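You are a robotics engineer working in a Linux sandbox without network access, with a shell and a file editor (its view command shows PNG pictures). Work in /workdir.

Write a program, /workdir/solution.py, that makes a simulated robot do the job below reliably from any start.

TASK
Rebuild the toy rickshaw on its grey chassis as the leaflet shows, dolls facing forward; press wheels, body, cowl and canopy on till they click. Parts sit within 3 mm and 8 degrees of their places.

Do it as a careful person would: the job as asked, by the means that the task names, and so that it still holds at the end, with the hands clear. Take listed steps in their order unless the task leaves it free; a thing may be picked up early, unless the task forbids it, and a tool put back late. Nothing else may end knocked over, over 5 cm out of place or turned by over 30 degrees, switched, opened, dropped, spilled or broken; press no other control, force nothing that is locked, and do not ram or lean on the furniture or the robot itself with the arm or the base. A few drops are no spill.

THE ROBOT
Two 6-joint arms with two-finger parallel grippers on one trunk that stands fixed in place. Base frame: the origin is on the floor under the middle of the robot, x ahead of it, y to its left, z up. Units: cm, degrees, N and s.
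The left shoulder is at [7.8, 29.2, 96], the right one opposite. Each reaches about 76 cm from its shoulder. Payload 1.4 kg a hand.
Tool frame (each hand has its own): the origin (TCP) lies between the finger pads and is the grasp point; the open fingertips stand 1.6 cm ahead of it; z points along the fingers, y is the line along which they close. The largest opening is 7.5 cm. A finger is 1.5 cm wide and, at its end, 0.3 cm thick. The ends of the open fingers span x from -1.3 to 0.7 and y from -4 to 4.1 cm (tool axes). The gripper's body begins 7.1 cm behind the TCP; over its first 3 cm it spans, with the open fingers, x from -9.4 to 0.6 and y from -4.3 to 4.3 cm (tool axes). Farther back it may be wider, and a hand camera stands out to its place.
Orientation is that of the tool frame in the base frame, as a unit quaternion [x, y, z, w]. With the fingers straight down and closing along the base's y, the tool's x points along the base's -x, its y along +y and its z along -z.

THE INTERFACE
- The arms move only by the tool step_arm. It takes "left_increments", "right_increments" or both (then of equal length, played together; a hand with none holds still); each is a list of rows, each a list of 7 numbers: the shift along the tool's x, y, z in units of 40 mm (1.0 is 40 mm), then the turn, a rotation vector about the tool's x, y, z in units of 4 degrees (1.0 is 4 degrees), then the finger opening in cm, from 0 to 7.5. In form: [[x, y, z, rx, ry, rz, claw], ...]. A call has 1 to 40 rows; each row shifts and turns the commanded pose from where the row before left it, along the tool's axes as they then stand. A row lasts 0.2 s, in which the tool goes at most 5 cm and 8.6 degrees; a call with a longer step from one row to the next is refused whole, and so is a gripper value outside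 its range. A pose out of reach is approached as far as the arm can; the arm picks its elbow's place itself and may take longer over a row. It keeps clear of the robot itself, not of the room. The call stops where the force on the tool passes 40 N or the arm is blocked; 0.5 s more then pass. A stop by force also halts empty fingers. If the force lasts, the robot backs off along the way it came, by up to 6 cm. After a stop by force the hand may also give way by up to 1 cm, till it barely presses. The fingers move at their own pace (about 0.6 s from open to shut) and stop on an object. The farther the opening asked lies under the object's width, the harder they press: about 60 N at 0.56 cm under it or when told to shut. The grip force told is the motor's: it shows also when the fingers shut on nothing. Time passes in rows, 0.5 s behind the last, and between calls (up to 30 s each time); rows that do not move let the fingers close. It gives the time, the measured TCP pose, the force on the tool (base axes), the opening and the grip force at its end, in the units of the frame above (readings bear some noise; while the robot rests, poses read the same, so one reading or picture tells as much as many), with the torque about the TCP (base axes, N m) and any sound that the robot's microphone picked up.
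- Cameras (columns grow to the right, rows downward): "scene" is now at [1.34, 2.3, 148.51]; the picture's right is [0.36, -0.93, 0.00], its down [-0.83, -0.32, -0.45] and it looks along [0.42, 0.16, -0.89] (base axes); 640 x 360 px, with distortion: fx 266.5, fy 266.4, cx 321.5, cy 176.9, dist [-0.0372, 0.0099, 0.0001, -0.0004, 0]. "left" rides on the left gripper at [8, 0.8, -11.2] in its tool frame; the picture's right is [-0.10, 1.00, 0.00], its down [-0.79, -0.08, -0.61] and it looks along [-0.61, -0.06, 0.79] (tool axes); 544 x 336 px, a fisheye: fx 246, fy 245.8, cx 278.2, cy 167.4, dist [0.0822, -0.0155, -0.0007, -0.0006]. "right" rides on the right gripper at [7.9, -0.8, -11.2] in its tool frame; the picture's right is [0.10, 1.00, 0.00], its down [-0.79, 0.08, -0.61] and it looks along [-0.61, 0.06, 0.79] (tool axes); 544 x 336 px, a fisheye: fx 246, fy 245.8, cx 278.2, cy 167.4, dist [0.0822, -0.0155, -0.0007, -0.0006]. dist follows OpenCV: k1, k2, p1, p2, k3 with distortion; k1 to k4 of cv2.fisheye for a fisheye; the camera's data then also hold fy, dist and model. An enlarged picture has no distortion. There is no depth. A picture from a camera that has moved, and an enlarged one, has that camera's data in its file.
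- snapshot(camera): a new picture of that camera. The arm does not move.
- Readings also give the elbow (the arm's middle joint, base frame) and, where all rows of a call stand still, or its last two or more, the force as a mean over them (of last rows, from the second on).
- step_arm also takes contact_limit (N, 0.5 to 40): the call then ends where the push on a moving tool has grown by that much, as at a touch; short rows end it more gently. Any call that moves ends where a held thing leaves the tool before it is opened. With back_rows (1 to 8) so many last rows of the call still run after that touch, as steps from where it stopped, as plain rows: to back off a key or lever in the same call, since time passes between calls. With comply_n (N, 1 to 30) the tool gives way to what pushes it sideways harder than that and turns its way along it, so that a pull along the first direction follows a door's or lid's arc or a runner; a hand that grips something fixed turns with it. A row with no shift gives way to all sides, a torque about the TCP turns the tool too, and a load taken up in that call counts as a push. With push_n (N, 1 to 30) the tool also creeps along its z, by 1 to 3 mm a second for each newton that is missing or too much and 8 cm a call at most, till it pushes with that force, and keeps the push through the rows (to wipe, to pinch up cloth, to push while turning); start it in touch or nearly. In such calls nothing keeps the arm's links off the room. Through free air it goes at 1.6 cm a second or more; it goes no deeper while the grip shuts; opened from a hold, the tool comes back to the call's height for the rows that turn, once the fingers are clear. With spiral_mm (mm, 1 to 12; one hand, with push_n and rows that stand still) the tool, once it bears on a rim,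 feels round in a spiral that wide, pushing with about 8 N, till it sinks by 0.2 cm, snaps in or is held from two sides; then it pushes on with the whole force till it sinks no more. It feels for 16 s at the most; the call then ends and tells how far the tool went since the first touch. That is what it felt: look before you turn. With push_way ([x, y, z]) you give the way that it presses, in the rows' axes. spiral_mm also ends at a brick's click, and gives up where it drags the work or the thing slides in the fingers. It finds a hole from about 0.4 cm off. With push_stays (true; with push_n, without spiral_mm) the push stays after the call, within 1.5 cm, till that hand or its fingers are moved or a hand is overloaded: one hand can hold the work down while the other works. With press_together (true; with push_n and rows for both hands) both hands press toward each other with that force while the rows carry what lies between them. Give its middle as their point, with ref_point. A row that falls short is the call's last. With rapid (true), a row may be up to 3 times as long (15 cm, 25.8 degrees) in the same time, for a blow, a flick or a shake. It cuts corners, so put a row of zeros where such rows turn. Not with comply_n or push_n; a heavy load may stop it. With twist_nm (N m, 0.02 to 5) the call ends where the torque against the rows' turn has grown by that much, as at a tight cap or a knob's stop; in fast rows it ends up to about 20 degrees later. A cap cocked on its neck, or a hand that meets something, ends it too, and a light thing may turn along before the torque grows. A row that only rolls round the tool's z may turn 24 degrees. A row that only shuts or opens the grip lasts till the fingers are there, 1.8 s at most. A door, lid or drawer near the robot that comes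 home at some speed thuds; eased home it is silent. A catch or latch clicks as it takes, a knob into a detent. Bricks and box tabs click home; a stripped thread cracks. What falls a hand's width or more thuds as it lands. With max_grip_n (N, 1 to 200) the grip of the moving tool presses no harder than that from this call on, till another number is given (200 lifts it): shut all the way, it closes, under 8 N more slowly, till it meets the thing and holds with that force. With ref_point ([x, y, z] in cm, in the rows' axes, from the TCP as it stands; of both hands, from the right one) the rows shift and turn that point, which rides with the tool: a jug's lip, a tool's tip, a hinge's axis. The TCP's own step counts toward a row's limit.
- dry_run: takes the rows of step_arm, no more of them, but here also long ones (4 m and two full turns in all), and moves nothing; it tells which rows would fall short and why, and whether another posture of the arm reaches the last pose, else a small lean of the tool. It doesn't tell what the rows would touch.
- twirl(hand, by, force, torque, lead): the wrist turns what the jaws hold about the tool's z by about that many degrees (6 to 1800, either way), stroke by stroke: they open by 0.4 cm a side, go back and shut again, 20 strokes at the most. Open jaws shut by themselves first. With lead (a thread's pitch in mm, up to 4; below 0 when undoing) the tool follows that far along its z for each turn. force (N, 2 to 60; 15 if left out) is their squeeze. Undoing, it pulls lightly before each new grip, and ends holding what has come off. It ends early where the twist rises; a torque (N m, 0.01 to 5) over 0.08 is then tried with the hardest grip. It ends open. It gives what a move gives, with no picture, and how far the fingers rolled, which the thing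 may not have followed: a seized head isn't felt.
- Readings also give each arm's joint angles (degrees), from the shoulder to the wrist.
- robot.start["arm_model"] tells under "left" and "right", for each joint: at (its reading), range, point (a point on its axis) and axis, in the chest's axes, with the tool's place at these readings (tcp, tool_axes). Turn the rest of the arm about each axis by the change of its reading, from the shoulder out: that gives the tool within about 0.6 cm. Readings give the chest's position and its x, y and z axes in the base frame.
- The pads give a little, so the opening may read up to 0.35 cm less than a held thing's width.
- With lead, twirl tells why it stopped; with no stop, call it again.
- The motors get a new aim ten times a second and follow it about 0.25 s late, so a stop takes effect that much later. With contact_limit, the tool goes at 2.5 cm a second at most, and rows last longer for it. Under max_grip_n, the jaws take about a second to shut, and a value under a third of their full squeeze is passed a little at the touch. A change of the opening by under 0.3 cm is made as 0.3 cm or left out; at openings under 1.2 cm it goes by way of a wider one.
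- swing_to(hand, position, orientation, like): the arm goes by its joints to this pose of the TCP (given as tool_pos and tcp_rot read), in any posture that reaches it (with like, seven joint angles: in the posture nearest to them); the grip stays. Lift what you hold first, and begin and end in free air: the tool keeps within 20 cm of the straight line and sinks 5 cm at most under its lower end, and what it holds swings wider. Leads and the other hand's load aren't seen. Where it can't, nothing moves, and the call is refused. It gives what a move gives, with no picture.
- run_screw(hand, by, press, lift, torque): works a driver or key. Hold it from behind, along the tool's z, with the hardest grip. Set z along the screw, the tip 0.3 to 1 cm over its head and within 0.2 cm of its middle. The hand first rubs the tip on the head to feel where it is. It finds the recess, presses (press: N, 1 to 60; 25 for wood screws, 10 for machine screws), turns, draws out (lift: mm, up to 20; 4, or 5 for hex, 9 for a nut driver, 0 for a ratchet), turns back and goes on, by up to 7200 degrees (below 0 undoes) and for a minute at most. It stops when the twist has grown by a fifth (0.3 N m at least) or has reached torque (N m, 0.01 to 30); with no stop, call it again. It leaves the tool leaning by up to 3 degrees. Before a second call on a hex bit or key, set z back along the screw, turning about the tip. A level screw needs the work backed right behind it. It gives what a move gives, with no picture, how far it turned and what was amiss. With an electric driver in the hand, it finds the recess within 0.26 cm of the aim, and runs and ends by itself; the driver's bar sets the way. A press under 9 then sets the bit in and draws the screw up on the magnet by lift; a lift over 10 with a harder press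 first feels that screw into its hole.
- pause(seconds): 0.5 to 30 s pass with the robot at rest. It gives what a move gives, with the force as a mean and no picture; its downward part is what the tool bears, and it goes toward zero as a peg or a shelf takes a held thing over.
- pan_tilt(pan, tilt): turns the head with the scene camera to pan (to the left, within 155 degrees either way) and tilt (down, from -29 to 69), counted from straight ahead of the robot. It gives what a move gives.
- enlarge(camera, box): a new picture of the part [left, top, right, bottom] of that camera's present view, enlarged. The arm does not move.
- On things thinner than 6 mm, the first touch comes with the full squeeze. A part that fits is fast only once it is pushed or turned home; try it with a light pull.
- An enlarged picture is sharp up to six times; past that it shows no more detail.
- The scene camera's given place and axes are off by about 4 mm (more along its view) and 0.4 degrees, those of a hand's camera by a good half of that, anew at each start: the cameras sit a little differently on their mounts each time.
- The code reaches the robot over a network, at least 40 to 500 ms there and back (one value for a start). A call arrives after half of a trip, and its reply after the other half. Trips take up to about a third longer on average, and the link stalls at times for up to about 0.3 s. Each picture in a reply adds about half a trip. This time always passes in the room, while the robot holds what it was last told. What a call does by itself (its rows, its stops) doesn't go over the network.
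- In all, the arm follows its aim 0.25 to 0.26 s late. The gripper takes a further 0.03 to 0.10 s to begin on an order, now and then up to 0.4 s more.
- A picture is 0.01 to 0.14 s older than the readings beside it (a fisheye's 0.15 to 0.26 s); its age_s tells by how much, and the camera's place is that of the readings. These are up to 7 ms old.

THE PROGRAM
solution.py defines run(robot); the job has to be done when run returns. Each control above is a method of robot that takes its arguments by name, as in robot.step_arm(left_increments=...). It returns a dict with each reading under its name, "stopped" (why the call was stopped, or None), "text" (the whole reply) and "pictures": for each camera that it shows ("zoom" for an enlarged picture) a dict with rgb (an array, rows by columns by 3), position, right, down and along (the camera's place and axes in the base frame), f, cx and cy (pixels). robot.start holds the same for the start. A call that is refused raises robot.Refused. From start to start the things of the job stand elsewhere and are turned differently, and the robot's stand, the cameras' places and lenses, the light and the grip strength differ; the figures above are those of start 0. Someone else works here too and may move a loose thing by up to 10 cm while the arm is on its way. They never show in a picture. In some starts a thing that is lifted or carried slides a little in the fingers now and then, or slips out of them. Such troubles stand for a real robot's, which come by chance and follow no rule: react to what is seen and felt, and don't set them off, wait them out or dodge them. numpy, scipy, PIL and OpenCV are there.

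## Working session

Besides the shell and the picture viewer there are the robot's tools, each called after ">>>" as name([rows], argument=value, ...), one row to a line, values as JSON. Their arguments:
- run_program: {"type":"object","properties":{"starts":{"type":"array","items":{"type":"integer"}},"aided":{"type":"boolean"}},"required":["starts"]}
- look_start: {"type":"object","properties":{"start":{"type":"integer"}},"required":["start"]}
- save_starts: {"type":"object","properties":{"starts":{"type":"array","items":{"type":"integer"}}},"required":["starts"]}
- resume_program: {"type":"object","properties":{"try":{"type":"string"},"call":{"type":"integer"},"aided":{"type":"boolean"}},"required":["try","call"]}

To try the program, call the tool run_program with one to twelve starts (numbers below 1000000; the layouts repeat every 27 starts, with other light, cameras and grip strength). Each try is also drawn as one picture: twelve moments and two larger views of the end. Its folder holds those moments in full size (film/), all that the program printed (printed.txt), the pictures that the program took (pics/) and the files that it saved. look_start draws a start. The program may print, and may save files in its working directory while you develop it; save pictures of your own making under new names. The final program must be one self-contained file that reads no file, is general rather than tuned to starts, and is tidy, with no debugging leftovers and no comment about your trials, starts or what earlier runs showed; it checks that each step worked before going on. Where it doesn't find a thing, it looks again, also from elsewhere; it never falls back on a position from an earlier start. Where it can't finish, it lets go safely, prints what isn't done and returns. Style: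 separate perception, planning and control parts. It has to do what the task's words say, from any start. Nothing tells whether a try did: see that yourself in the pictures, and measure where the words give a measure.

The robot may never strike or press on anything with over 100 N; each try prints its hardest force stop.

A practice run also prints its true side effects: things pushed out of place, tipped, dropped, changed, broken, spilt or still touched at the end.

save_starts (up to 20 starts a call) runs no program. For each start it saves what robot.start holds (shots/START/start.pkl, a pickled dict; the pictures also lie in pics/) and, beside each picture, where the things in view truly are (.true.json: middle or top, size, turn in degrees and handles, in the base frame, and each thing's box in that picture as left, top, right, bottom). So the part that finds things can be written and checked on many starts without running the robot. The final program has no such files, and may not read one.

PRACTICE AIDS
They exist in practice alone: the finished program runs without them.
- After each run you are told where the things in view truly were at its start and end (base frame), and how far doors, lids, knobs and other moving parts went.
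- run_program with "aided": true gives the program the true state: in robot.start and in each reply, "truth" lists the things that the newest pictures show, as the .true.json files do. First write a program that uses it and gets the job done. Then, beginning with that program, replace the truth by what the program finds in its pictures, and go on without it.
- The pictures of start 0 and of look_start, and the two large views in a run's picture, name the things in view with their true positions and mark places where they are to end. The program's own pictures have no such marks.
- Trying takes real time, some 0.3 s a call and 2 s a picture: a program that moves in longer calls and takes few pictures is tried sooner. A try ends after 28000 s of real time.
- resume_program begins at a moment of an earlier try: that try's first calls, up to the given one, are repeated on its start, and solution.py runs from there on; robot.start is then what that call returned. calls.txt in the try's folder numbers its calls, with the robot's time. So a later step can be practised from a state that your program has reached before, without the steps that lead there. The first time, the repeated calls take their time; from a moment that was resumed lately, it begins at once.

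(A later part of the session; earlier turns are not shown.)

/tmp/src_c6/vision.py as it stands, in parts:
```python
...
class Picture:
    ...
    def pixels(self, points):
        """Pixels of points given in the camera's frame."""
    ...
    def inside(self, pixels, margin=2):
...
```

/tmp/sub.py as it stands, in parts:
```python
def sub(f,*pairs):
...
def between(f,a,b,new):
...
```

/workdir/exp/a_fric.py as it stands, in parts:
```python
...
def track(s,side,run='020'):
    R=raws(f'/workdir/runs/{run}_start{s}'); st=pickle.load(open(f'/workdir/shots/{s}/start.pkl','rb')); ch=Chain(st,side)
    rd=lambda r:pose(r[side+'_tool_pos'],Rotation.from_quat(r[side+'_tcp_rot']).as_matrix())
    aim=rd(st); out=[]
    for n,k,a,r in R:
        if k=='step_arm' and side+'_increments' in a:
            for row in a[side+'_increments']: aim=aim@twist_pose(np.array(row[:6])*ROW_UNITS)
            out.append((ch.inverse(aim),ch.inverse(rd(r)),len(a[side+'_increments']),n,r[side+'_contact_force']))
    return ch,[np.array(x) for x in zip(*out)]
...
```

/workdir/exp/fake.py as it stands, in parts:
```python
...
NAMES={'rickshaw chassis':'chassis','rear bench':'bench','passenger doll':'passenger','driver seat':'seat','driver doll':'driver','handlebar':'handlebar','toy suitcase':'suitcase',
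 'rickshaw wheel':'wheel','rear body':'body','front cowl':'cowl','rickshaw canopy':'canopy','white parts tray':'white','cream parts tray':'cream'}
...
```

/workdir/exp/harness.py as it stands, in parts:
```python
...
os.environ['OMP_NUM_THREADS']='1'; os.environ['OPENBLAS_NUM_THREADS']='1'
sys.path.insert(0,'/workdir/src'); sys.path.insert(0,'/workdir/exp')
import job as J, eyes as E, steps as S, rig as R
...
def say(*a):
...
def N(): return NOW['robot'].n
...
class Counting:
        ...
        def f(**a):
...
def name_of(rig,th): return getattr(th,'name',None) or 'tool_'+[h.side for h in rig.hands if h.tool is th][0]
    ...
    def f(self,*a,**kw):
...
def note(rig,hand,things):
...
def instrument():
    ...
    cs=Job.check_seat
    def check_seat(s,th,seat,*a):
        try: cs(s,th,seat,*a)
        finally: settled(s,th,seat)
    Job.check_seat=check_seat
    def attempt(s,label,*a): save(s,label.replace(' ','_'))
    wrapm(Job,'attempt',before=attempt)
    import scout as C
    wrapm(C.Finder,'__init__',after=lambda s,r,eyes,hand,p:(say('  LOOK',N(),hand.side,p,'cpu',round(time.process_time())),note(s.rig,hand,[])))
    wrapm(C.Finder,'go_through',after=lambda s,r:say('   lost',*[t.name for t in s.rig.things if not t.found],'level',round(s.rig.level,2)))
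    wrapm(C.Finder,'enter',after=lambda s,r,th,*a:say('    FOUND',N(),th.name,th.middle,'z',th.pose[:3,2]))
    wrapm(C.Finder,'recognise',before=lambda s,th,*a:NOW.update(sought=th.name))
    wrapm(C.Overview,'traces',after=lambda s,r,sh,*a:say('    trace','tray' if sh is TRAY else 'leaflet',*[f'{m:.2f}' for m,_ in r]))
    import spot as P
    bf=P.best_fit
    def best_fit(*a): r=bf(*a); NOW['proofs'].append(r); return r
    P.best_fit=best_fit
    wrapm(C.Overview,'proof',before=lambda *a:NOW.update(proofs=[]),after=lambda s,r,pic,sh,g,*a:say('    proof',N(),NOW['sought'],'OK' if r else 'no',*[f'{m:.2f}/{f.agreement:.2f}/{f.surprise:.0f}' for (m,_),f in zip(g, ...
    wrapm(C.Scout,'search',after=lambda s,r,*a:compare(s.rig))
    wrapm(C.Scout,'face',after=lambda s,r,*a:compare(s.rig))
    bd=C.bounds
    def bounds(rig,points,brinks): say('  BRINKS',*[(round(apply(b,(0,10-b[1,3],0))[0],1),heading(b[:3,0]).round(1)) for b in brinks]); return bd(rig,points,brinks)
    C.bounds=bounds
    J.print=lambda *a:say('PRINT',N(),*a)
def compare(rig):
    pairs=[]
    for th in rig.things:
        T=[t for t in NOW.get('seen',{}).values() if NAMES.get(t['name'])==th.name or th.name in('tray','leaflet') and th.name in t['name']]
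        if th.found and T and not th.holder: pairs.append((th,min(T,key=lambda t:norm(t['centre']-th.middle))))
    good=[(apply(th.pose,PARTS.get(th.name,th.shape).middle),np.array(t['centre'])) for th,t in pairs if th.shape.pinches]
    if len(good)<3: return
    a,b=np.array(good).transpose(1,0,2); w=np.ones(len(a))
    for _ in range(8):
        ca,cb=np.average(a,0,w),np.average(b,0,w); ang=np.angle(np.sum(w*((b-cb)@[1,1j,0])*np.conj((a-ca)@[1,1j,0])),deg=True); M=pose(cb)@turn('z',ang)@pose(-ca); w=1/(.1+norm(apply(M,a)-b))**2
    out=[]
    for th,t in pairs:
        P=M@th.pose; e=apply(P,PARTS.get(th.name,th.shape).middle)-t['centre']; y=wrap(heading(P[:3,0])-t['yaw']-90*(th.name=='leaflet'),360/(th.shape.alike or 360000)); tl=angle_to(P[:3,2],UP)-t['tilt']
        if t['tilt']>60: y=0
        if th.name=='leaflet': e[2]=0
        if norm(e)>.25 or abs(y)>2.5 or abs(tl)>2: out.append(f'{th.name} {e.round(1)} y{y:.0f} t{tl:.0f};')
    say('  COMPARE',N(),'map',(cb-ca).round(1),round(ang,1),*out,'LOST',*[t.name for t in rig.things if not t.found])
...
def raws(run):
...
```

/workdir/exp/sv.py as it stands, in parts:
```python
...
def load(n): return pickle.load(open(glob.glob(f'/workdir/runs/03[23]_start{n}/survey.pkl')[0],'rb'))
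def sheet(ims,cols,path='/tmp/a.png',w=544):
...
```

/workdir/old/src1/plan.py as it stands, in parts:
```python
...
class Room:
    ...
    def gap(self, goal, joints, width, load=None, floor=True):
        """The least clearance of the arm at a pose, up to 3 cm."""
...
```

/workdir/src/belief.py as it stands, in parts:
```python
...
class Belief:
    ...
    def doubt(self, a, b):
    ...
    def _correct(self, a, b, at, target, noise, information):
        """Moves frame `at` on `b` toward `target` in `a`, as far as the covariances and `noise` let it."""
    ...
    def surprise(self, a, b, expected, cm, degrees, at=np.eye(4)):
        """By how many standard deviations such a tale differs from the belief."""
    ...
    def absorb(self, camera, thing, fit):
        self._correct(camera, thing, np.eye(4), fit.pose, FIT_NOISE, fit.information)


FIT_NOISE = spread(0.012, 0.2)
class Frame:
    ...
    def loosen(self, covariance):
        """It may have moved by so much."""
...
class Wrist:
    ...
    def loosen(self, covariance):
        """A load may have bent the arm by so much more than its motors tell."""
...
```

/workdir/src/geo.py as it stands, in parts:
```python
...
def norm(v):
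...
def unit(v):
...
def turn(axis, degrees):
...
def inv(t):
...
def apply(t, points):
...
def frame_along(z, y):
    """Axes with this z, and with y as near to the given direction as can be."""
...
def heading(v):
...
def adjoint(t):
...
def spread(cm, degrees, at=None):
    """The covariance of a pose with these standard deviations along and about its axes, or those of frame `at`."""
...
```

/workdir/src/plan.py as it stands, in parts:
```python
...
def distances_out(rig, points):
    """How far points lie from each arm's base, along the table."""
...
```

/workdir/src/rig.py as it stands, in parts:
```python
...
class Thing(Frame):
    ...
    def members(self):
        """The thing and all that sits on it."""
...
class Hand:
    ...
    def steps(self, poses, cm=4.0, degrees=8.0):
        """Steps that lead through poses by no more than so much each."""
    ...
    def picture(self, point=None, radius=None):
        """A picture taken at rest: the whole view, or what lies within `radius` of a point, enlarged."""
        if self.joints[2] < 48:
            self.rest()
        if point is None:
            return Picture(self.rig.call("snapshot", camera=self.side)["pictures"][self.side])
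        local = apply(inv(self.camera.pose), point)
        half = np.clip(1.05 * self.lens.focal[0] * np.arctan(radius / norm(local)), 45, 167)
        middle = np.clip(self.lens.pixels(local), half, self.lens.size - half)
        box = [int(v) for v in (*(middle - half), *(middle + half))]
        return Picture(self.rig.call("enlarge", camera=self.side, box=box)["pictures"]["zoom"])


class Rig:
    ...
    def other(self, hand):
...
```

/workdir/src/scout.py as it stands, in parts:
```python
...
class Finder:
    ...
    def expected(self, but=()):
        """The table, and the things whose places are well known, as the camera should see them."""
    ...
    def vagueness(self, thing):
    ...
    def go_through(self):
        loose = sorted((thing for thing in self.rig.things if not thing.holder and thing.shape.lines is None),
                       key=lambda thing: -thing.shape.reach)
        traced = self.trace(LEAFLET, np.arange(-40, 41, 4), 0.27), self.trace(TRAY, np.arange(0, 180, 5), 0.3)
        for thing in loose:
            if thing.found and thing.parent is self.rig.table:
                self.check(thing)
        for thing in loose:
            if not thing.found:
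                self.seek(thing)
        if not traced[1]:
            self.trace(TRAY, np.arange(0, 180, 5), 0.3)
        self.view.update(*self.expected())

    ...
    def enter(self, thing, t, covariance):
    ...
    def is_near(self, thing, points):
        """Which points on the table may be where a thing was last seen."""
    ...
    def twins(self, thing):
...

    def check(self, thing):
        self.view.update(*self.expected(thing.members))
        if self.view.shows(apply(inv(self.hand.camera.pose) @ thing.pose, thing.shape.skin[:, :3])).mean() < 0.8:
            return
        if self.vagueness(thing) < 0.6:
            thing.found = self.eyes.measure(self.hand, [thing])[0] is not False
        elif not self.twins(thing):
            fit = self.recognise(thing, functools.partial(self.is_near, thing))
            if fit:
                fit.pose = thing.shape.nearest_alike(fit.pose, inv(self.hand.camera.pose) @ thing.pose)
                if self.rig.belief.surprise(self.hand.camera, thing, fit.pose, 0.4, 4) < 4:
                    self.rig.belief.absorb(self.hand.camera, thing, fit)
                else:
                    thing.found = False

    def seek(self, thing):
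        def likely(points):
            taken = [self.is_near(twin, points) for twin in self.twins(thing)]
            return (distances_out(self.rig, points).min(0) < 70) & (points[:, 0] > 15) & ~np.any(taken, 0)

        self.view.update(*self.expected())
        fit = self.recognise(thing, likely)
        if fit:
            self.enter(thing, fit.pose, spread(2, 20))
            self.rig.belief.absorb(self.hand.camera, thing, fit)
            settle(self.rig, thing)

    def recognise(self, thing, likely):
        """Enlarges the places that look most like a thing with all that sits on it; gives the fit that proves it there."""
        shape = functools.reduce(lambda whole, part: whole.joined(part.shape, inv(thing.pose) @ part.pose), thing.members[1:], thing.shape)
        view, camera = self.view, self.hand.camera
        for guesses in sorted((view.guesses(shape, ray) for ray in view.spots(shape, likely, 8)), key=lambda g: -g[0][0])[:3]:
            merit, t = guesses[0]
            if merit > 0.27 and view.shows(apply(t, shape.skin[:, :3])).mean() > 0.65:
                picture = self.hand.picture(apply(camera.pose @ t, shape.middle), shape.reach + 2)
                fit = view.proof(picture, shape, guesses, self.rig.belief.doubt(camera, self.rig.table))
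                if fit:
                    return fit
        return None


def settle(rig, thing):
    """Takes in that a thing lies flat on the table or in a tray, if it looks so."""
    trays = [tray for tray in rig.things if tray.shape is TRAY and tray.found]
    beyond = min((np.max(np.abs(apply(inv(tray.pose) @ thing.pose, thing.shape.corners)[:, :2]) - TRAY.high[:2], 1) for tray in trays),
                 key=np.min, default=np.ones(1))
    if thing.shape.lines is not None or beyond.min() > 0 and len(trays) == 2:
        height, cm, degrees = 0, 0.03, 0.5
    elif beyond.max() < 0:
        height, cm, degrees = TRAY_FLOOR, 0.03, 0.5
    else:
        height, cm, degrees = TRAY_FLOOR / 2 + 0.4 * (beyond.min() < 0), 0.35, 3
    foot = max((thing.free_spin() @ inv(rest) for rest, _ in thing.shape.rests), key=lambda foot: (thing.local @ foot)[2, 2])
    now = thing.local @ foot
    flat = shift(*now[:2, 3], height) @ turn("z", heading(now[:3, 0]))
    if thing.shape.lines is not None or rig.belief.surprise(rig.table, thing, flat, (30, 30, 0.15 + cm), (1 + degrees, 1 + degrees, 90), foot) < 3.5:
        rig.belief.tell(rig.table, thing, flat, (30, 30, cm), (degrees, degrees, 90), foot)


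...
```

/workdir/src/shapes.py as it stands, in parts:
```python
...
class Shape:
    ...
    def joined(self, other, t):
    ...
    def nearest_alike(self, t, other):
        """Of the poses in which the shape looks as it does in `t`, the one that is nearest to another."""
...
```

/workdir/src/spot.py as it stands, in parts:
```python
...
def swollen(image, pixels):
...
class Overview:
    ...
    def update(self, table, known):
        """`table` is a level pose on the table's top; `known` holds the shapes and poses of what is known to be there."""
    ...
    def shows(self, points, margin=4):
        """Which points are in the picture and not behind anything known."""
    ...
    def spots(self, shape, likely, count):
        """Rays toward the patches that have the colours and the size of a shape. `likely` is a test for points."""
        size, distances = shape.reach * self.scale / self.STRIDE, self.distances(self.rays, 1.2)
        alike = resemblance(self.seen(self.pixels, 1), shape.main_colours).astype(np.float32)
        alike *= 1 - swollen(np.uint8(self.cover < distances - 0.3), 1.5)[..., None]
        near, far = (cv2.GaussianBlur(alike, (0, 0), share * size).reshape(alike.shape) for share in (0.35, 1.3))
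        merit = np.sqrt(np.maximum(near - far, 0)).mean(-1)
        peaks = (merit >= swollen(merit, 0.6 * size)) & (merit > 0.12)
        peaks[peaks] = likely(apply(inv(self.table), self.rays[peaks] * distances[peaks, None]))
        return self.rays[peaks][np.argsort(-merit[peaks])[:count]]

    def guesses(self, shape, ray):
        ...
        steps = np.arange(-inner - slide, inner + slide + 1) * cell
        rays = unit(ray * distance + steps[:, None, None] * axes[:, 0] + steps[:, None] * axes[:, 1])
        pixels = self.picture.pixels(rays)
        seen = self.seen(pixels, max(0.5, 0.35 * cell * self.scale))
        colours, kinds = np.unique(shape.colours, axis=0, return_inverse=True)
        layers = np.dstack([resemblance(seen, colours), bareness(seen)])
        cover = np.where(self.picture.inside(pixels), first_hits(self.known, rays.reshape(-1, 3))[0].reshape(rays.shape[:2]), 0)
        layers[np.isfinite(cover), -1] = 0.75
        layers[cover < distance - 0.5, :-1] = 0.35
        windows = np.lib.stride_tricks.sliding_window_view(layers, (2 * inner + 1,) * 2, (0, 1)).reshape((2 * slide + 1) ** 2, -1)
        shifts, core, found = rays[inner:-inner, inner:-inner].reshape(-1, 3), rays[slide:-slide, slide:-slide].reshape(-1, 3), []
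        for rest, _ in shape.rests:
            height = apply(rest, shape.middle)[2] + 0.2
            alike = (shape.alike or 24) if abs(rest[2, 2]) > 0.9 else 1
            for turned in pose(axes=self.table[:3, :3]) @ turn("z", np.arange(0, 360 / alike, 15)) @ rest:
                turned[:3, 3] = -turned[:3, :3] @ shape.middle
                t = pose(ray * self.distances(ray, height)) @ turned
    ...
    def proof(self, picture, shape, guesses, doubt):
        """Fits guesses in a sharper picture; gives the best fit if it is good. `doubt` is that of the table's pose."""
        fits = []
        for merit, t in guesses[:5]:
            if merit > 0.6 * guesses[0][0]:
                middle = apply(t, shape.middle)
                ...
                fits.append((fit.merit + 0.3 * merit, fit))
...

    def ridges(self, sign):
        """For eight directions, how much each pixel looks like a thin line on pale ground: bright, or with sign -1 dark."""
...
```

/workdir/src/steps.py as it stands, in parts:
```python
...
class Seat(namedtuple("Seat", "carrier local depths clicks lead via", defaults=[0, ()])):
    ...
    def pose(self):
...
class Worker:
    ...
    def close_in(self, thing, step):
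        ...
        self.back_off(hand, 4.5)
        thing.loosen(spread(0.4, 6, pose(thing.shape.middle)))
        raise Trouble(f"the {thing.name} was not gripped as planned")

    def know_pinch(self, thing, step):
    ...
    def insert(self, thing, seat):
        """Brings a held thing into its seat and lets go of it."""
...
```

>>> run_program(starts=[0,6], aided=true)

```text
start 0: the program ran to its end; ended at 368 s after 266 calls; force stops 0; side effects: none; picture: runs/034_start0/film.png
truly, at the start (base frame, cm): rickshaw chassis middle [34.5, 14.9, 75.0], turned -17.0 degrees; rear bench middle [48.3, 48.0, 76.4], turned -82.0 degrees; passenger doll middle [49.4, 40.1, 76.4], turned -82.0 degrees; driver seat middle [39.2, 0.0, 76.0], turned -91.0 degrees; driver doll middle [34.3, -22.9, 76.4], turned 77.0 degrees; handlebar middle [52.2, -5.7, 74.9], turned -90.0 degrees; toy suitcase middle [43.2, -23.0, 75.2], turned 90.0 degrees; rickshaw wheel middle [36.7, 57.9, 74.9], turned -82.0 degrees; rickshaw wheel middle [37.7, 51.0, 74.9], turned -82.0 degrees; rickshaw wheel middle [38.7, 44.0, 74.9], turned -82.0 degrees; rickshaw wheel middle [39.8, 37.1, 74.9], turned -82.0 degrees; rear body middle [46.8, 57.5, 76.0], turned -82.0 degrees; front cowl middle [49.4, -1.5, 75.7], turned -91.0 degrees; rickshaw canopy middle [49.1, -17.0, 77.6], turned -91.0 degrees; white parts tray middle [44.2, -11.2, 74.8], turned -91.0 degrees; cream parts tray middle [44.0, 48.4, 74.7], turned -82.0 degrees
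truly, at the end (base frame, cm): rickshaw chassis middle [34.5, 14.9, 75.0], turned -17.0 degrees; rear bench middle [48.3, 48.0, 76.4], turned -82.0 degrees; passenger doll middle [49.4, 40.1, 76.4], turned -82.0 degrees; driver seat middle [39.2, 0.0, 76.0], turned -91.0 degrees; driver doll middle [34.3, -22.9, 76.4], turned 77.0 degrees; handlebar middle [52.2, -5.7, 74.9], turned -90.0 degrees; toy suitcase middle [43.2, -23.0, 75.2], turned 90.0 degrees; rickshaw wheel middle [36.7, 57.9, 74.9], turned -82.0 degrees; rickshaw wheel middle [37.7, 51.0, 74.9], turned -82.0 degrees; rickshaw wheel middle [38.7, 44.0, 74.9], turned -82.0 degrees; rickshaw wheel middle [39.8, 37.1, 74.9], turned -82.0 degrees; rear body middle [46.8, 57.5, 76.0], turned -82.0 degrees; front cowl middle [49.4, -1.5, 75.7], turned -91.0 degrees; rickshaw canopy middle [49.1, -17.0, 77.6], turned -91.0 degrees; cream parts tray middle [44.0, 48.4, 74.7], turned -82.0 degrees; white parts tray middle [44.2, -11.2, 74.8], turned -91.0 degrees

start 6: the program ran to its end; ended at 240 s after 185 calls; force stops 0; side effects: none; picture: runs/034_start6/film.png
truly, at the start (base frame, cm): rickshaw chassis middle [34.5, 15.0, 75.0], turned 35.0 degrees; rear bench middle [50.2, 40.2, 76.4], turned -90.0 degrees; passenger doll middle [50.2, 32.2, 76.4], turned -90.0 degrees; driver seat middle [37.7, -7.4, 76.0], turned -89.0 degrees; driver doll middle [41.1, -17.8, 76.4], turned -134.0 degrees; handlebar middle [55.5, -26.0, 74.5], turned -90.0 degrees; toy suitcase middle [33.8, -30.0, 75.2], turned -92.0 degrees; rickshaw wheel middle [40.1, 51.6, 74.9], turned -90.0 degrees; rickshaw wheel middle [40.1, 44.6, 74.9], turned -90.0 degrees; rickshaw wheel middle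 [40.2, 37.6, 74.9], turned -90.0 degrees; rickshaw wheel middle [40.2, 30.6, 74.9], turned -90.0 degrees; rear body middle [50.1, 49.8, 76.0], turned -90.0 degrees; front cowl middle [47.9, -8.6, 75.7], turned -89.0 degrees; rickshaw canopy middle [47.4, -19.4, 77.6], turned 90.0 degrees; white parts tray middle [43.0, -18.5, 74.8], turned -89.0 degrees; rickshaw leaflet middle [67.0, -11.8, 87.3], turned -91.0 degrees
truly, at the end (base frame, cm): rickshaw chassis middle [34.5, 15.0, 75.0], turned 35.0 degrees; rear bench middle [50.2, 40.2, 76.4], turned -90.0 degrees; passenger doll middle [50.2, 32.2, 76.4], turned -90.0 degrees; driver seat middle [37.7, -7.4, 76.0], turned -89.0 degrees; driver doll middle [41.1, -17.8, 76.4], turned -134.0 degrees; handlebar middle [55.5, -26.0, 74.5], turned -90.0 degrees; toy suitcase middle [33.8, -30.0, 75.2], turned -92.0 degrees; rickshaw wheel middle [40.1, 51.6, 74.9], turned -90.0 degrees; rickshaw wheel middle [40.1, 44.6, 74.9], turned -90.0 degrees; rickshaw wheel middle [40.2, 37.6, 74.9], turned -90.0 degrees; rickshaw wheel middle [40.2, 30.6, 74.9], turned -90.0 degrees; rear body middle [50.1, 49.8, 76.0], turned -90.0 degrees; front cowl middle [47.9, -8.6, 75.7], turned -89.0 degrees; rickshaw canopy middle [47.4, -19.4, 77.6], turned 90.0 degrees; white parts tray middle [43.0, -18.5, 74.8], turned -89.0 degrees; cream parts tray middle [46.0, 41.2, 74.7], turned -90.0 degrees
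```

```bash
cd /workdir; grep -v "    see" runs/034_start6/log.txt | sed -E 's/ +/ /g; s/\[ /[/g; s/ \]/]/g' | cut -c1-200 | head -110; echo; grep -E "LOOK|lost|COMPARE|BRINK|MISSED|END|Error" runs/034_start0/log.txt | sed -E 's/ +/ /g; s/\[ /[/g; s/ \]/]/g' | cut -c1-220
```

```text
 view 3 right True [44.16 -26.49 118.84]
 LOOK 4 right [47. -29. 75.] cpu 1
 trace leaflet 0.47 0.14 0.08 0.07
 FOUND 4 leaflet [65.35 -11.24 86.33] z [0.02 0.04 1.]
 trace tray 0.45 0.24 0.22 0.17
 FOUND 4 tray [42.35 -18.58 75.01] z [0.03 -0. 1.]
 proof 5 chassis no 0.67/0.37/2 0.66/0.40/2 0.65/0.39/1 0.65/0.37/2 0.65/0.47/2 ext 4.7
 proof 6 chassis no 0.60/0.37/2 0.59/0.26/1 0.56/0.28/1 0.56/0.29/2 0.52/0.24/2 ext 5.2
 proof 7 chassis no 0.59/0.47/4 0.58/0.38/4 0.57/0.16/1 0.55/0.14/1 0.50/0.08/2 ext 3.4
 proof 8 canopy OK 0.48/0.87/1 0.46/0.83/1 0.45/0.41/3 0.44/0.46/1 0.40/0.54/1 ext 2.9
 FOUND 8 canopy [47.38 -19.02 77.12] z [0.02 0.01 1.]
 proof 9 body no 0.36/0.28/2 0.34/0.05/1 0.34/0.38/1 0.33/0.08/1 0.33/0.07/1 ext 4.1
 proof 10 body no 0.31/0.32/1 0.27/0.29/2 0.27/0.27/3 0.27/0.19/2 0.27/0.06/1 ext 5.2
 proof 11 cowl OK 0.45/0.86/1 0.40/0.76/1 0.37/0.50/1 0.35/0.45/3 0.33/0.53/1 ext 6.8
 FOUND 11 cowl [47.63 -8.34 75.72] z [0.01 0.02 1.]
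 proof 12 wheel no 0.38/0.18/1 0.28/0.09/1 0.26/0.16/2 ext 4.3
 proof 13 wheel no 0.36/0.01/0 0.24/0.00/0 0.24/0.00/0 ext 2.8
 proof 14 wheel no 0.35/0.23/1 0.35/0.07/2 0.32/0.16/3 0.31/0.03/1 0.30/0.18/3 ext 4.0
 proof 15 wheel no 0.38/0.19/1 0.28/0.12/1 0.26/0.17/2 ext 4.3
 proof 16 wheel no 0.36/0.02/0 0.24/0.00/0 0.24/0.00/0 ext 2.8
 proof 17 wheel no 0.35/0.23/1 0.35/0.07/2 0.32/0.16/3 0.31/0.03/1 0.30/0.19/3 ext 4.0
 proof 18 wheel no 0.38/0.18/1 0.28/0.09/1 0.26/0.16/2 ext 4.3
 proof 19 wheel no 0.36/0.02/0 0.24/0.00/0 0.24/0.00/0 ext 2.8
 proof 20 wheel no 0.35/0.23/1 0.35/0.07/2 0.32/0.16/3 0.31/0.03/1 0.30/0.18/3 ext 4.0
 proof 21 wheel no 0.38/0.18/1 0.28/0.07/0 0.26/0.16/2 ext 4.2
 proof 22 wheel no 0.36/0.01/0 0.24/0.00/0 0.24/0.00/0 ext 2.8
 proof 23 wheel no 0.35/0.24/1 0.35/0.08/2 0.32/0.16/3 0.31/0.03/1 0.30/0.19/3 ext 4.0
 proof 24 suitcase OK 0.60/0.93/2 0.59/0.68/2 0.56/0.33/4 0.53/0.41/2 0.52/0.79/4 ext 8.3
 FOUND 24 suitcase [34.49 -30.03 75.61] z [-0.01 -0. 1.]
 proof 25 handlebar no 0.54/0.70/2 0.52/0.41/2 0.51/0.34/2 0.49/0.47/2 0.47/0.17/1 ext 3.8
 proof 26 handlebar no 0.54/0.38/1 0.45/0.22/0 0.44/0.03/0 0.42/0.00/0 0.42/0.30/1 ext 3.7
 proof 27 handlebar no 0.50/0.00/0 0.45/0.00/0 0.43/0.00/0 0.42/0.00/0 0.42/0.00/0 ext 0.0
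 lost chassis body seat bench handlebar driver passenger wheel wheel wheel wheel tray block level 74.25
 view 28 right True [32.97 -12.47 118.95]
 LOOK 29 right [36. -10. 75.25] cpu 25
 trace leaflet 0.11 0.07 0.06 0.05
 trace tray 0.55 0.26 0.25 0.22
 proof 33 chassis OK 0.85/0.88/1 0.82/0.85/2 0.81/0.61/1 0.79/0.65/2 0.71/0.28/2 ext 5.9
 FOUND 33 chassis [35.44 15.5 75.02] z [0. -0.01 1.]
 proof 34 body no 0.30/0.30/3 0.29/0.32/2 0.29/0.07/1 0.28/0.28/3 0.28/0.21/3 ext 8.1
 proof 35 bench no 0.28/0.09/1 0.25/0.01/1 0.25/0.47/2 0.24/0.00/0 0.23/0.01/0 ext 3.2
 proof 36 seat OK 0.64/1.00/1 0.63/0.77/1 0.63/0.83/1 0.61/0.70/2 0.60/0.78/1 ext 3.5
 FOUND 36 seat [38.73 -6.95 75.88] z [-0.01 0.01 1.]
 proof 37 wheel no 0.46/0.19/1 0.43/0.19/1 0.41/0.19/0 0.38/0.20/1 0.38/0.12/1 ext 3.4
 proof 38 wheel no 0.44/0.24/0 0.38/0.25/3 0.29/0.33/2 0.28/0.25/1 ext 2.2
 proof 39 wheel no 0.41/0.33/1 0.38/0.17/2 0.31/0.09/0 0.29/0.26/2 0.28/0.15/0 ext 1.7
 proof 40 wheel no 0.46/0.19/1 0.43/0.26/1 0.41/0.20/0 0.38/0.18/1 0.38/0.13/1 ext 3.5
 proof 41 wheel no 0.44/0.22/0 0.38/0.25/3 0.29/0.31/2 0.28/0.26/1 ext 2.3
 proof 42 wheel no 0.41/0.29/1 0.38/0.18/2 0.31/0.07/0 0.29/0.25/2 0.28/0.14/0 ext 1.7
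 proof 43 wheel no 0.46/0.20/1 0.43/0.33/1 0.41/0.21/0 0.38/0.18/1 0.38/0.13/1 ext 3.5
 proof 44 wheel no 0.44/0.23/0 0.38/0.16/2 0.29/0.35/2 0.28/0.26/1 ext 2.2
 proof 45 wheel no 0.41/0.35/1 0.38/0.12/2 0.31/0.09/0 0.29/0.27/3 0.28/0.12/0 ext 1.5
 proof 46 wheel no 0.46/0.20/1 0.43/0.18/1 0.41/0.21/0 0.38/0.19/1 0.38/0.13/1 ext 3.5
 proof 47 wheel no 0.44/0.21/0 0.38/0.15/2 0.29/0.33/2 0.28/0.25/1 ext 2.2
 proof 48 wheel no 0.41/0.25/0 0.38/0.18/1 0.31/0.08/0 0.29/0.27/3 0.28/0.14/0 ext 1.7
 proof 49 driver OK 0.56/0.88/1 0.55/0.89/1 0.55/0.85/1 0.55/0.81/1 0.54/0.84/1 ext 5.2
 FOUND 49 driver [42.23 -17.48 76.16] z [-0.01 0. 1.]
 proof 50 passenger no 0.37/0.34/1 0.36/0.24/1 0.36/0.36/1 0.35/0.29/1 0.34/0.26/2 ext 4.3
 proof 51 passenger no 0.28/0.15/0 0.27/0.12/0 0.26/0.12/0 0.24/0.15/0 0.24/0.11/1 ext 3.6
 proof 52 handlebar no 0.68/0.17/2 0.66/0.04/0 0.65/0.00/0 0.64/0.00/0 0.62/0.41/0 ext 3.7
 proof 53 handlebar no 0.64/0.30/2 0.59/0.33/3 0.58/0.25/1 0.55/0.89/1 0.55/0.11/2 ext 4.1
 proof 54 handlebar no 0.61/0.36/1 0.56/0.84/1 0.51/0.24/1 0.50/0.10/0 0.48/0.29/2 ext 4.1
 proof 55 block no 0.63/0.66/1 0.60/0.66/1 0.51/0.60/2 0.51/0.56/2 0.49/0.59/2 ext 4.5
 lost body bench handlebar passenger wheel wheel wheel wheel tray block level 73.98
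 view 56 left True [43.96 38.38 118.83]
 LOOK 57 left [47. 36. 74.98] cpu 47
 trace leaflet 0.19 0.08 0.04 0.03
 trace tray 0.50 0.33 0.26 0.20
 FOUND 57 tray [47.08 41.61 75.73] z [-0. -0.02 1.]
 proof 58 body OK 0.65/0.96/1 0.59/0.61/2 0.59/0.52/2 0.58/0.61/3 0.58/0.21/1 ext 5.3
 FOUND 58 body [50.81 49.82 76.09] z [-0.03 0.01 1.]
 proof 59 bench no 0.69/1.00/1 0.61/0.81/1 0.61/0.66/3 0.60/0.53/3 0.60/0.44/3 ext 2.1
 proof 60 wheel OK 0.66/1.00/1 0.52/0.91/1 0.47/0.24/1 0.42/0.31/1 0.41/0.22/1 ext 5.2
 FOUND 60 wheel [39.88 51.73 75.05] z [0.01 -0.03 1.]
 proof 61 wheel no 0.65/0.24/0 0.61/0.24/0 0.61/0.26/0 0.59/0.12/0 0.59/0.07/0 ext 0.7
 proof 62 wheel OK 0.57/1.00/1 0.45/0.89/0 0.45/0.28/1 0.41/0.19/1 0.41/0.23/1 ext 4.4
 FOUND 62 wheel [39.9 44.73 74.99] z [0.01 -0.02 1.]
 proof 63 wheel no 0.65/0.26/0 0.61/0.18/0 0.61/0.27/0 0.59/0.25/1 0.59/0.08/0 ext 0.7
 proof 64 wheel OK 0.57/1.00/1 0.41/0.88/1 0.41/0.27/0 0.40/0.26/0 0.36/0.22/1 ext 3.7
 FOUND 64 wheel [40.11 30.77 74.93] z [0.01 0.01 1.]
 proof 65 wheel no 0.65/0.21/0 0.61/0.18/0 0.61/0.23/0 0.59/0.25/1 0.59/0.07/0 ext 0.7
 proof 66 wheel no 0.56/0.27/1 0.56/0.15/1 0.56/0.23/0 0.55/0.17/0 0.55/0.06/0 ext 1.2
 proof 67 wheel OK 0.48/1.00/1 0.42/0.88/1 0.36/0.19/2 0.36/0.26/2 0.35/0.26/0 ext 4.4
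 FOUND 67 wheel [40.04 37.77 74.91] z [0.01 0. 1.]
 proof 68 passenger OK 0.59/0.81/1 0.58/0.95/1 0.58/0.83/1 0.57/0.86/1 0.56/0.89/1 ext 5.1
 FOUND 68 passenger [50.16 32.35 76.06] z [0. -0.01 1.]
 proof 69 handlebar no 0.72/0.32/2 0.71/0.22/1 0.70/0.24/2 0.66/0.00/0 0.66/0.09/0 ext 3.3
 proof 70 handlebar no 0.66/0.33/3 0.62/0.34/1 0.58/0.36/0 0.57/0.00/0 0.57/0.00/0 ext 3.4
 proof 71 handlebar no 0.63/0.22/1 0.61/0.22/2 0.57/0.35/2 0.56/0.57/0 0.56/0.20/0 ext 2.5
 lost bench handlebar block level 73.99
 view 72 left True [38.93 44.2 114.9]
 LOOK 73 left [53. 56. 74.99] cpu 63
 trace leaflet 0.07 0.05 0.02 0.02
 trace tray 0.44 0.30 0.25 0.22
 proof 78 handlebar no 0.63/0.29/1 0.62/0.37/1 0.62/0.31/1 0.58/0.58/1 0.57/0.34/2 ext 2.6
 proof 79 handlebar no 0.63/0.13/1 0.62/0.33/3 0.61/0.28/2 0.57/0.38/1 0.56/0.00/0 ext 3.7
 proof 80 handlebar no 0.61/0.31/1 0.58/0.32/1 0.58/0.53/2 0.58/0.46/2 0.58/0.37/1 ext 2.5
 proof 81 block no 0.29/0.14/0 0.28/0.21/0 0.28/0.21/0 0.26/0.15/0 0.26/0.15/0 ext 4.6
 proof 82 block no 0.27/0.29/0 0.27/0.29/0 0.27/0.03/0 0.25/0.09/0 0.25/0.10/0 ext 2.5
 lost bench handlebar block level 73.93
 view 83 right True [18.02 -1.22 100.82]
 LOOK 84 right [49. -19. 74.93] cpu 72
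 trace leaflet 0.61 0.37 0.18 0.10
 trace tray 0.47 0.27 0.16 0.15
 proof 90 handlebar no 0.58/0.50/1 0.50/0.15/1 0.48/0.06/0 0.48/0.73/2 0.46/0.09/1 ext 4.0
 proof 91 handlebar no 0.52/0.50/1 0.45/0.47/2 0.44/0.14/2 0.43/0.02/1 0.42/0.20/3 ext 4.1
 proof 92 handlebar OK 0.51/0.71/1 0.43/0.46/0 0.39/0.05/0 0.37/0.03/0 0.35/0.19/0 ext 3.5
 FOUND 92 handlebar [31.76 -9.66 75.51] z [0.01 0. 1.]
 proof 93 block no 0.52/0.49/1 0.49/0.49/1 0.45/0.36/1 0.45/0.38/1 0.45/0.30/0 ext 6.4
 proof 94 block no 0.32/0.51/1 0.29/0.20/0 0.29/0.21/0 0.29/0.51/1 0.29/0.15/1 ext 3.7

 LOOK 4 right [47. -29. 75.] cpu 1
 lost chassis body cowl seat bench handlebar passenger wheel wheel wheel wheel leaflet tray block level 73.75
 LOOK 25 left [46. 1. 74.75] cpu 24
 see 26 l canopy MISSED ag 0.41 0.44 0.47 ext 61 sur 2.0 [0. 0. 0. -0. 0. 0.]
 lost body bench handlebar passenger canopy wheel wheel wheel tray block level 73.74
 LOOK 52 left [49. 45. 74.74] cpu 50
 lost bench handlebar canopy block level 73.99
 LOOK 71 right [39. -46. 74.99] cpu 67
 lost bench handlebar canopy block level 73.96
 LOOK 78 left [50. 66. 74.96] cpu 76
 lost handlebar canopy block level 73.96
 LOOK 90 left [53. 2. 74.96] cpu 85
 lost handlebar block level 73.95
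 LOOK 100 left [27. 63. 74.95] cpu 95
 lost handlebar block level 73.87
 LOOK 110 left [34. 30. 74.87] cpu 104
 lost handlebar block level 73.87
 LOOK 118 right [34. -22. 74.87] cpu 110
 lost handlebar level 73.92
 LOOK 126 right [50. -3. 74.92] cpu 116
 see 131 r block MISSED ag 0.51 0.67 0.68 ext 7 sur 0.4 [0. -0. -0. 0. 0. 0.]
 lost handlebar block level 73.89
 COMPARE 135 map [0.2 0.3 0.2] 0.1 cowl [0.1 -0.3 0.] y0 t0; driver [-0.1 -0.3 0.] y-2 t0; canopy [0.2 -0.3 -0.] y0 t0; suitcase [-0. -0.3 -0.] y-1 t0; leaflet [0.3 -0.2 0.] y-0 t0; LOST handlebar block
 LOOK 137 left [37.38 18.82 73.82] cpu 124
 lost handlebar block level 73.79
 LOOK 148 right [37.39 18.83 73.79] cpu 132
 lost handlebar block level 73.67
 BRINKS (np.float64(20.2), np.float64(0.0)) (np.float64(19.7), np.float64(-1.0))
 LOOK 159 right [44. -11. 74.67] cpu 142
 lost handlebar level 73.66
 LOOK 169 left [45. 43. 74.66] cpu 149
 lost handlebar level 73.62
 LOOK 181 right [47. -25. 74.62] cpu 157
 see 185 r block MISSED ag 0.17 0.57 0.68 ext 5 sur 0.5 [0. 0. -0. 0. 0. 0.]
 lost handlebar level 73.59
 LOOK 191 left [38. 65. 74.59] cpu 164
 lost handlebar level 73.57
 LOOK 198 left [44. 30. 74.57] cpu 170
 lost handlebar level 73.56
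 LOOK 210 right [50. -17. 74.56] cpu 177
 see 217 r block MISSED ag 0.44 0.48 0.56 ext 9 sur 0.4 [-0. -0. 0. 0. 0. -0.]
 lost handlebar block level 73.67
 LOOK 223 right [51. -13. 74.67] cpu 190
 lost handlebar block level 73.99
 LOOK 238 left [49. 59. 74.99] cpu 198
 lost handlebar block level 73.98
 LOOK 248 right [50. -10. 74.98] cpu 207
 lost block level 73.97
 COMPARE 257 map [0.2 0.3 0.] 0.4 cowl [0.1 -0.3 0.] y0 t0; handlebar [0.1 -0.3 -0.] y0 t0; driver [-0.1 -0.3 0.] y-1 t0; canopy [0.1 -0.3 0.] y0 t0; suitcase [-0. -0.4 -0.] y-0 t0; leaflet [0.2 -0.2 0.] y-0 t0; tray [0.
 COMPARE 261 map [0.2 0.3 -0.1] 0.5 cowl [0.1 -0.3 0.] y0 t0; handlebar [0.1 -0.3 -0.] y0 t0; driver [-0.1 -0.3 0.] y-2 t0; canopy [0.1 -0.3 0.] y0 t0; suitcase [-0. -0.4 -0.] y-0 t0; leaflet [0.2 -0.2 0.] y-0 t0; tray [
 COMPARE 266 map [0.2 0.3 -0.1] 0.5 cowl [0.1 -0.3 0.] y0 t0; handlebar [0.1 -0.3 -0.] y0 t0; driver [-0.1 -0.3 0.] y-2 t0; canopy [0.1 -0.3 0.] y0 t0; suitcase [-0. -0.4 -0.] y-0 t0; leaflet [0.2 -0.2 0.] y-0 t0; tray [
END 266 368.1 218
```

```bash
cd /workdir; ls runs/034_start6/pics | head -8; cat > /tmp/sh.py <<'E'
import sys,glob; sys.path.insert(0,'/workdir/exp')
from sv import *
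run=sys.argv[1].replace('_','_start'); cols=int(sys.argv[2]); w=int(sys.argv[3]); ims=[]
calls=[l for l in open(f'/workdir/runs/{run}/calls.txt')]
import harness
R=harness.raws(f'/workdir/runs/{run}'); order=[n for n in sorted(R) if R[n][0] in('enlarge','snapshot')]
files=[f for f in sorted(glob.glob(f'/workdir/runs/{run}/pics/*.png'),key=lambda f:int(f.split('/')[-1].split('_')[0])) if not f.split('/')[-1].startswith('000')]
files=files[len(files)-len(order):]
for n in map(int,sys.argv[4:]):
    im=cv2.imread(files[order.index(n)])[...,::-1].copy(); im=cv2.resize(im,(w,w*im.shape[0]//im.shape[1]),interpolation=cv2.INTER_AREA); cv2.putText(im,str(n),(3,18),0,.6,(255,0,0),2); ims.append(im)
sheet(ims,cols,w=w)
E
python /tmp/sh.py 034_6 6 230 4 25 26 27 29 52 53 54 57 69 70 71 84 90 91 92 55 7
```

```text
000_left.json
000_left.png
000_right.json
000_right.png
000_scene.json
000_scene.png
001_zoom.json
001_zoom.png
```

View /tmp/a.png

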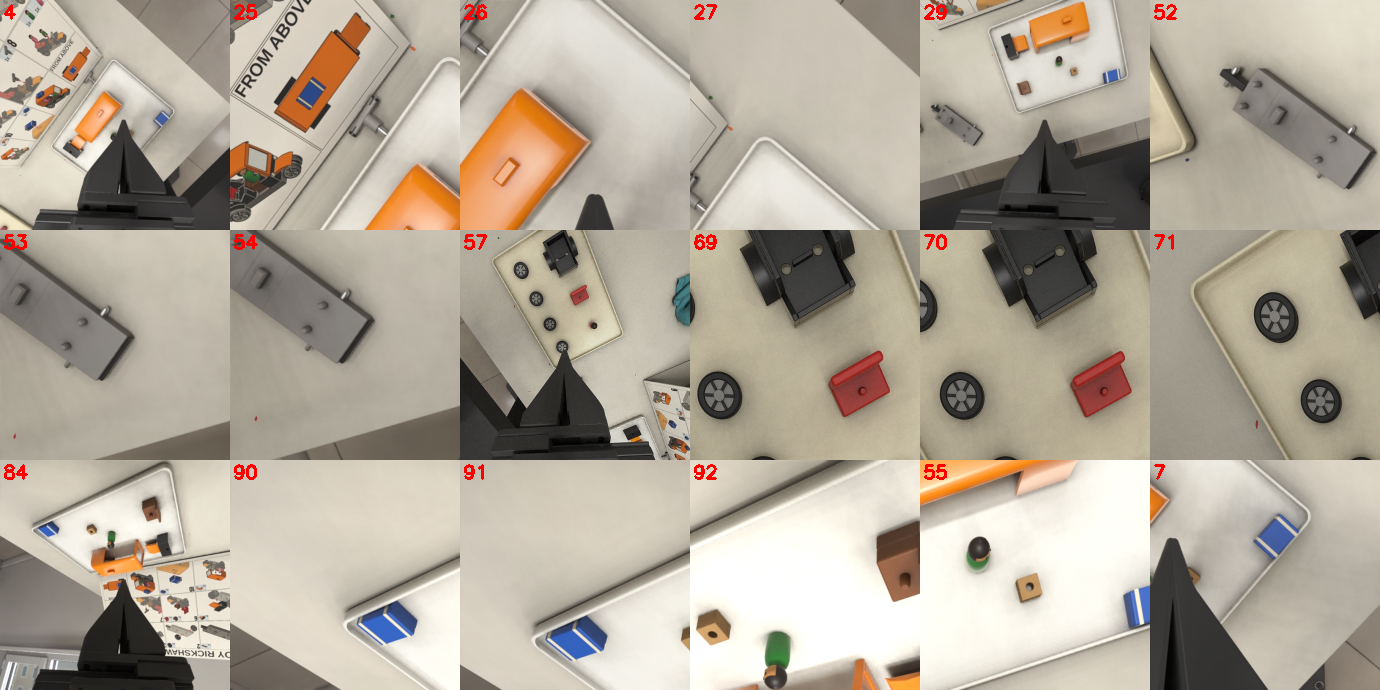

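```bash
cd /workdir; cat > /tmp/e.py <<'E'
exec(open('/tmp/sub.py').read())
sub('/workdir/src/spot.py',
('''        alike *= 1 - swollen(np.uint8(self.cover < distances - 0.3), 1.5)[..., None]
''','''        ends = np.rint(2 * size * (1 + turn("z", np.arange(0, 180, 15))[:, None, :2, 0] * [[1], [-1]])).astype(int)
        rods = [cv2.line(np.zeros((int(4 * size) + 2,) * 2, np.uint8), *map(tuple, pair.tolist()), 1) for pair in ends]
        alike -= np.max([cv2.morphologyEx(swollen(alike, 1), cv2.MORPH_OPEN, rod) for rod in rods], 0).reshape(alike.shape)
        alike = np.maximum(alike, 0) * (1 - swollen(np.uint8(self.cover < distances + 1), 1))[..., None]
'''),
("layers[cover < distance - 0.5, :-1] = 0.35","layers[cover < distance + 1, :-1] = 0.25"))
between('/workdir/src/spot.py','        fits = []\n        for merit, t in guesses','    def ridges(','''        best, rating = None, 0
        for count, (merit, t) in enumerate(guesses[:10]):
            if merit < 0.6 * guesses[0][0] or best and (best.agreement > 0.96 or best.agreement < min(0.15 * count, 0.6)):
                break
            middle = apply(t, shape.middle)
            level, sight = (inv(t) @ pose(middle, axes) for axes in (self.table[:3, :3], frame_along(middle, (0, 1, 0))))
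            lever = adjoint(inv(t @ level) @ self.table)
            unsure, aside = np.sqrt(np.diag(lever @ doubt @ lever.T)), 0.1 + 0.04 * shape.reach
            covariance = spread((aside, aside, 0.35 + 1.2 * unsure[2]), 0, sight)
            fit = best_fit(picture, shape, t, covariance + spread(0, (*(2.5 + np.degrees(unsure[3:5])), 8), level), self.known)
            if fit.merit + 0.3 * merit > rating and fit.extent > 1.5 * shape.reach and self.has_room(shape, fit.pose):
                best, rating = fit, fit.merit + 0.3 * merit
        return best if best and best.merit > 0.72 else None

    def has_room(self, shape, t):
        """Whether a shape can be at a pose, and is mostly in sight there."""
        skin = np.column_stack([apply(t, shape.skin[:, :3]), shape.skin[:, 3]])
        return self.shows(skin[:, :3]).mean() > 0.6 and all(other.gap(at, skin) > -0.45 for other, at in self.known)

''')
between('/workdir/src/scout.py','    def check(self, thing):','def settle(','''    def check(self, thing):
        """Measures a thing that is in sight. If it is not clearly where it should be, it is recognised anew."""
        camera, belief = self.hand.camera, self.rig.belief
        self.view.update(*self.expected(thing.members))
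        if not self.in_sight(thing.shape, inv(camera.pose) @ thing.pose, 0.8):
            return
        picture = self.vagueness(thing) < 0.6 and self.hand.picture(thing.middle, thing.shape.reach + 2)
        clear = picture and self.eyes.fit(picture, self.hand, thing).agreement > 0.85
        fit = not clear and (picture or not self.twins(thing)) and self.recognise(thing, functools.partial(self.is_near, thing))
        if fit:
            fit.pose = thing.shape.nearest_alike(fit.pose, inv(camera.pose) @ thing.pose)
            if belief.surprise(camera, thing, fit.pose, 0.4, (4, 4, 90 if thing.shape.round else 4)) > 4:
                return self.take_in(thing, fit)
        if picture:
            thing.found = self.eyes.take_in(picture, self.hand, thing) is not False
        elif fit:
            thing.loosen(spread(0, (0, 0, 90 * thing.shape.round)))
            belief.absorb(camera, thing, fit)

    def seek(self, thing):
        def likely(points):
            taken = [self.is_near(twin, points) for twin in self.twins(thing)]
            return (distances_out(self.rig, points).min(0) < 70) & (points[:, 0] > 15) & ~np.any(taken, 0)

        self.view.update(*self.expected())
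        fit = self.recognise(thing, likely)
        if fit:
            self.take_in(thing, fit)

    def take_in(self, thing, fit):
        self.enter(thing, fit.pose, spread(2, 20))
        self.rig.belief.absorb(self.hand.camera, thing, fit)
        settle(self.rig, thing)

    def in_sight(self, shape, t, share):
        points, lens = apply(t, shape.skin[:, :3]), self.hand.lens
        return np.mean(self.view.shows(points) & lens.inside(lens.pixels(points))) > share

    def recognise(self, thing, likely):
        """Enlarges the places that look most like a thing with all that sits on it; gives the fit that proves it there."""
        shape = functools.reduce(lambda whole, part: whole.joined(part.shape, inv(thing.pose) @ part.pose), thing.members[1:], thing.shape)
        view, camera = self.view, self.hand.camera
        places = [view.guesses(shape, ray) for ray in view.spots(shape, likely, 8)]
        places = [guesses for guesses in places if guesses[0][0] > 0.27 and self.in_sight(shape, guesses[0][1], 0.6)]
        for guesses in sorted(places, key=lambda guesses: -guesses[0][0])[:3]:
            picture = self.hand.picture(apply(camera.pose @ guesses[0][1], shape.middle), shape.reach + 2)
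            fit = view.proof(picture, shape, guesses, self.rig.belief.doubt(camera, self.rig.table))
            if fit:
                return fit
        return None


''')
sub('/workdir/src/scout.py',('''        for thing in loose:
            if not thing.found:
                self.seek(thing)
''','''        for index, thing in enumerate(loose):
            if not thing.found and all(other.found for other in loose[:index] if other.shape is thing.shape):
                self.seek(thing)
'''))
sub('/workdir/src/belief.py',('''        self._correct(camera, thing, np.eye(4), fit.pose, FIT_NOISE, fit.information)''',
'''        sight = inv(fit.pose)[:3, 3]
        depth = np.r_[unit(sight), 0, 0, 0] * 0.02 * max(norm(sight) - 24, 0)
        self._correct(camera, thing, np.eye(4), fit.pose, FIT_NOISE + np.outer(depth, depth), fit.information)'''))
sub('/workdir/src/steps.py',('''        thing.loosen(spread(0.4, 6, pose(thing.shape.middle)))
''','''        thing.loosen(spread(0.4, 6, pose(thing.shape.middle)))
        thing.found = bool(thing.holder) or len(thing.failures) % 2 == 1
'''))
sub('/workdir/exp/harness.py',("""*[f'{m:.2f}/{f.agreement:.2f}/{f.surprise:.0f}' for (m,_),f in zip(g,NOW['proofs'])],f"ext {NOW['proofs'][0].extent/sh.reach:.1f}"))""",
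"""*[f'{100*m:.0f}/{100*f.agreement:.0f}' for (m,_),f in zip(g,NOW['proofs'])],f"ext {NOW['proofs'][0].extent/sh.reach:.1f}",hit(g[0][1],sh,pic)))
    def hit(t,sh,pic):
        px=pic.pixels(apply(t,sh.middle))
        return 'TRUE' if any(NAMES.get(x['name'])==NOW['sought'] and x['box'][0]<px[0]<x['box'][2] and x['box'][1]<px[1]<x['box'][3] for x in NOW['robot'].truth or []) else ''"""),
("say('  LOOK',N(),hand.side,p,'cpu',round(time.process_time())),note(s.rig,hand,[])))","say('  LOOK',N(),hand.side,p,'cpu',round(time.process_time())),NOW.update(look=(N(),NOW['robot'].truth))))"),
("""'level',round(s.rig.level,2)))""","""'level',round(s.rig.level,2)) or keep(s))
    def keep(s):
        v=inv(s.hand.camera.pose)
        with open('looks.pkl','ab') as f: pickle.dump(dict(n=NOW['look'][0],truth=NOW['look'][1],camera=s.hand.camera.pose,table=v@s.rig.table.pose,placed=[(name_of(s.rig,t),v@t.pose) for t in s.rig.scenery]),f)"""),
("say('  BRINKS',*[(round(apply(b,(0,10-b[1,3],0))[0],1),heading(b[:3,0]).round(1)) for b in brinks])","say('  BRINKS',*[f'{apply(b,(0,10-b[1,3],0))[0]:.1f}/{heading(b[:3,0]):.1f}' for b in brinks])"),
("if norm(e)>.25 or","if norm(e)>.45 or"))
E
python /tmp/e.py; python - <<'E'
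import sys; sys.path.insert(0,'/workdir/exp')
from sv import *
print(load(0)[1]['truth'][0])
E
timeout 500 python exp/det.py
```

```text
{'name': 'rickshaw chassis', 'centre': [34.5, 14.9, 75.0], 'size': [15.7, 5.0, 2.0], 'yaw': -17.0, 'tilt': 0, 'foot_top_z': [74.0, 76.0]}
canopy     58/21  0/24 47/23 31/22 57/34 42/22 62/23 51/25 44/24 34/22 42/22 51/25 53/25  0/38 45/26 52/29 50/27
cowl       41/29  0/60 40/39 58/23 47/29 33/24 62/27 71/26 57/27 57/24 52/35 64/38 40/29 59/25 60/25 43/25 58/32
seat       56/27 62/35 58/25 69/27  0/28 49/27 40/27 66/26 62/28 59/28 56/26 60/26 61/25 66/25 68/30 59/26 46/26
suitcase   65/35 49/33 58/27 56/24 59/36 44/38 60/32 49/33 57/33 53/39 58/34 46/34 57/27 49/35 51/42 57/34 45/35
driver     46/25  0/30 52/23 44/24  0/24 47/23 53/24  0/28 47/23 53/22 46/22 15/22 47/21  0/26 44/24 52/22 50/23
handlebar  55/52  0/58 62/43 70/57 70/58 70/46  0/57 63/55 67/58 64/53 64/56  0/54 65/45 62/49  0/48 61/40  0/54
body       63/34 68/40 54/42 60/28 67/32 65/41 64/34 67/26 65/42 65/29 63/46 60/35 68/32 55/40 65/31 63/46 54/32
bench      71/10 59/19 70/19 67/19 70/20 68/11 61/21 65/24 69/ 9 61/21 68/20 63/21 72/12 58/17 60/20 71/12 63/20
wheel      66/24 71/33 65/48 64/36 65/25 64/34 59/34 68/27 66/47 67/32 73/42 66/34 73/31 58/29 68/30 68/35 56/31
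passenger  48/26  0/28 55/25 55/25 53/26 59/24 57/24 34/28 50/26 51/26 57/27 60/27 61/29 49/21  0/26 58/27 58/22
chassis    88/54 88/56 86/60 88/53 89/56 91/58 80/61 88/53 84/54 85/64 90/53 90/59 85/47 81/65 77/50 79/64 86/61
```

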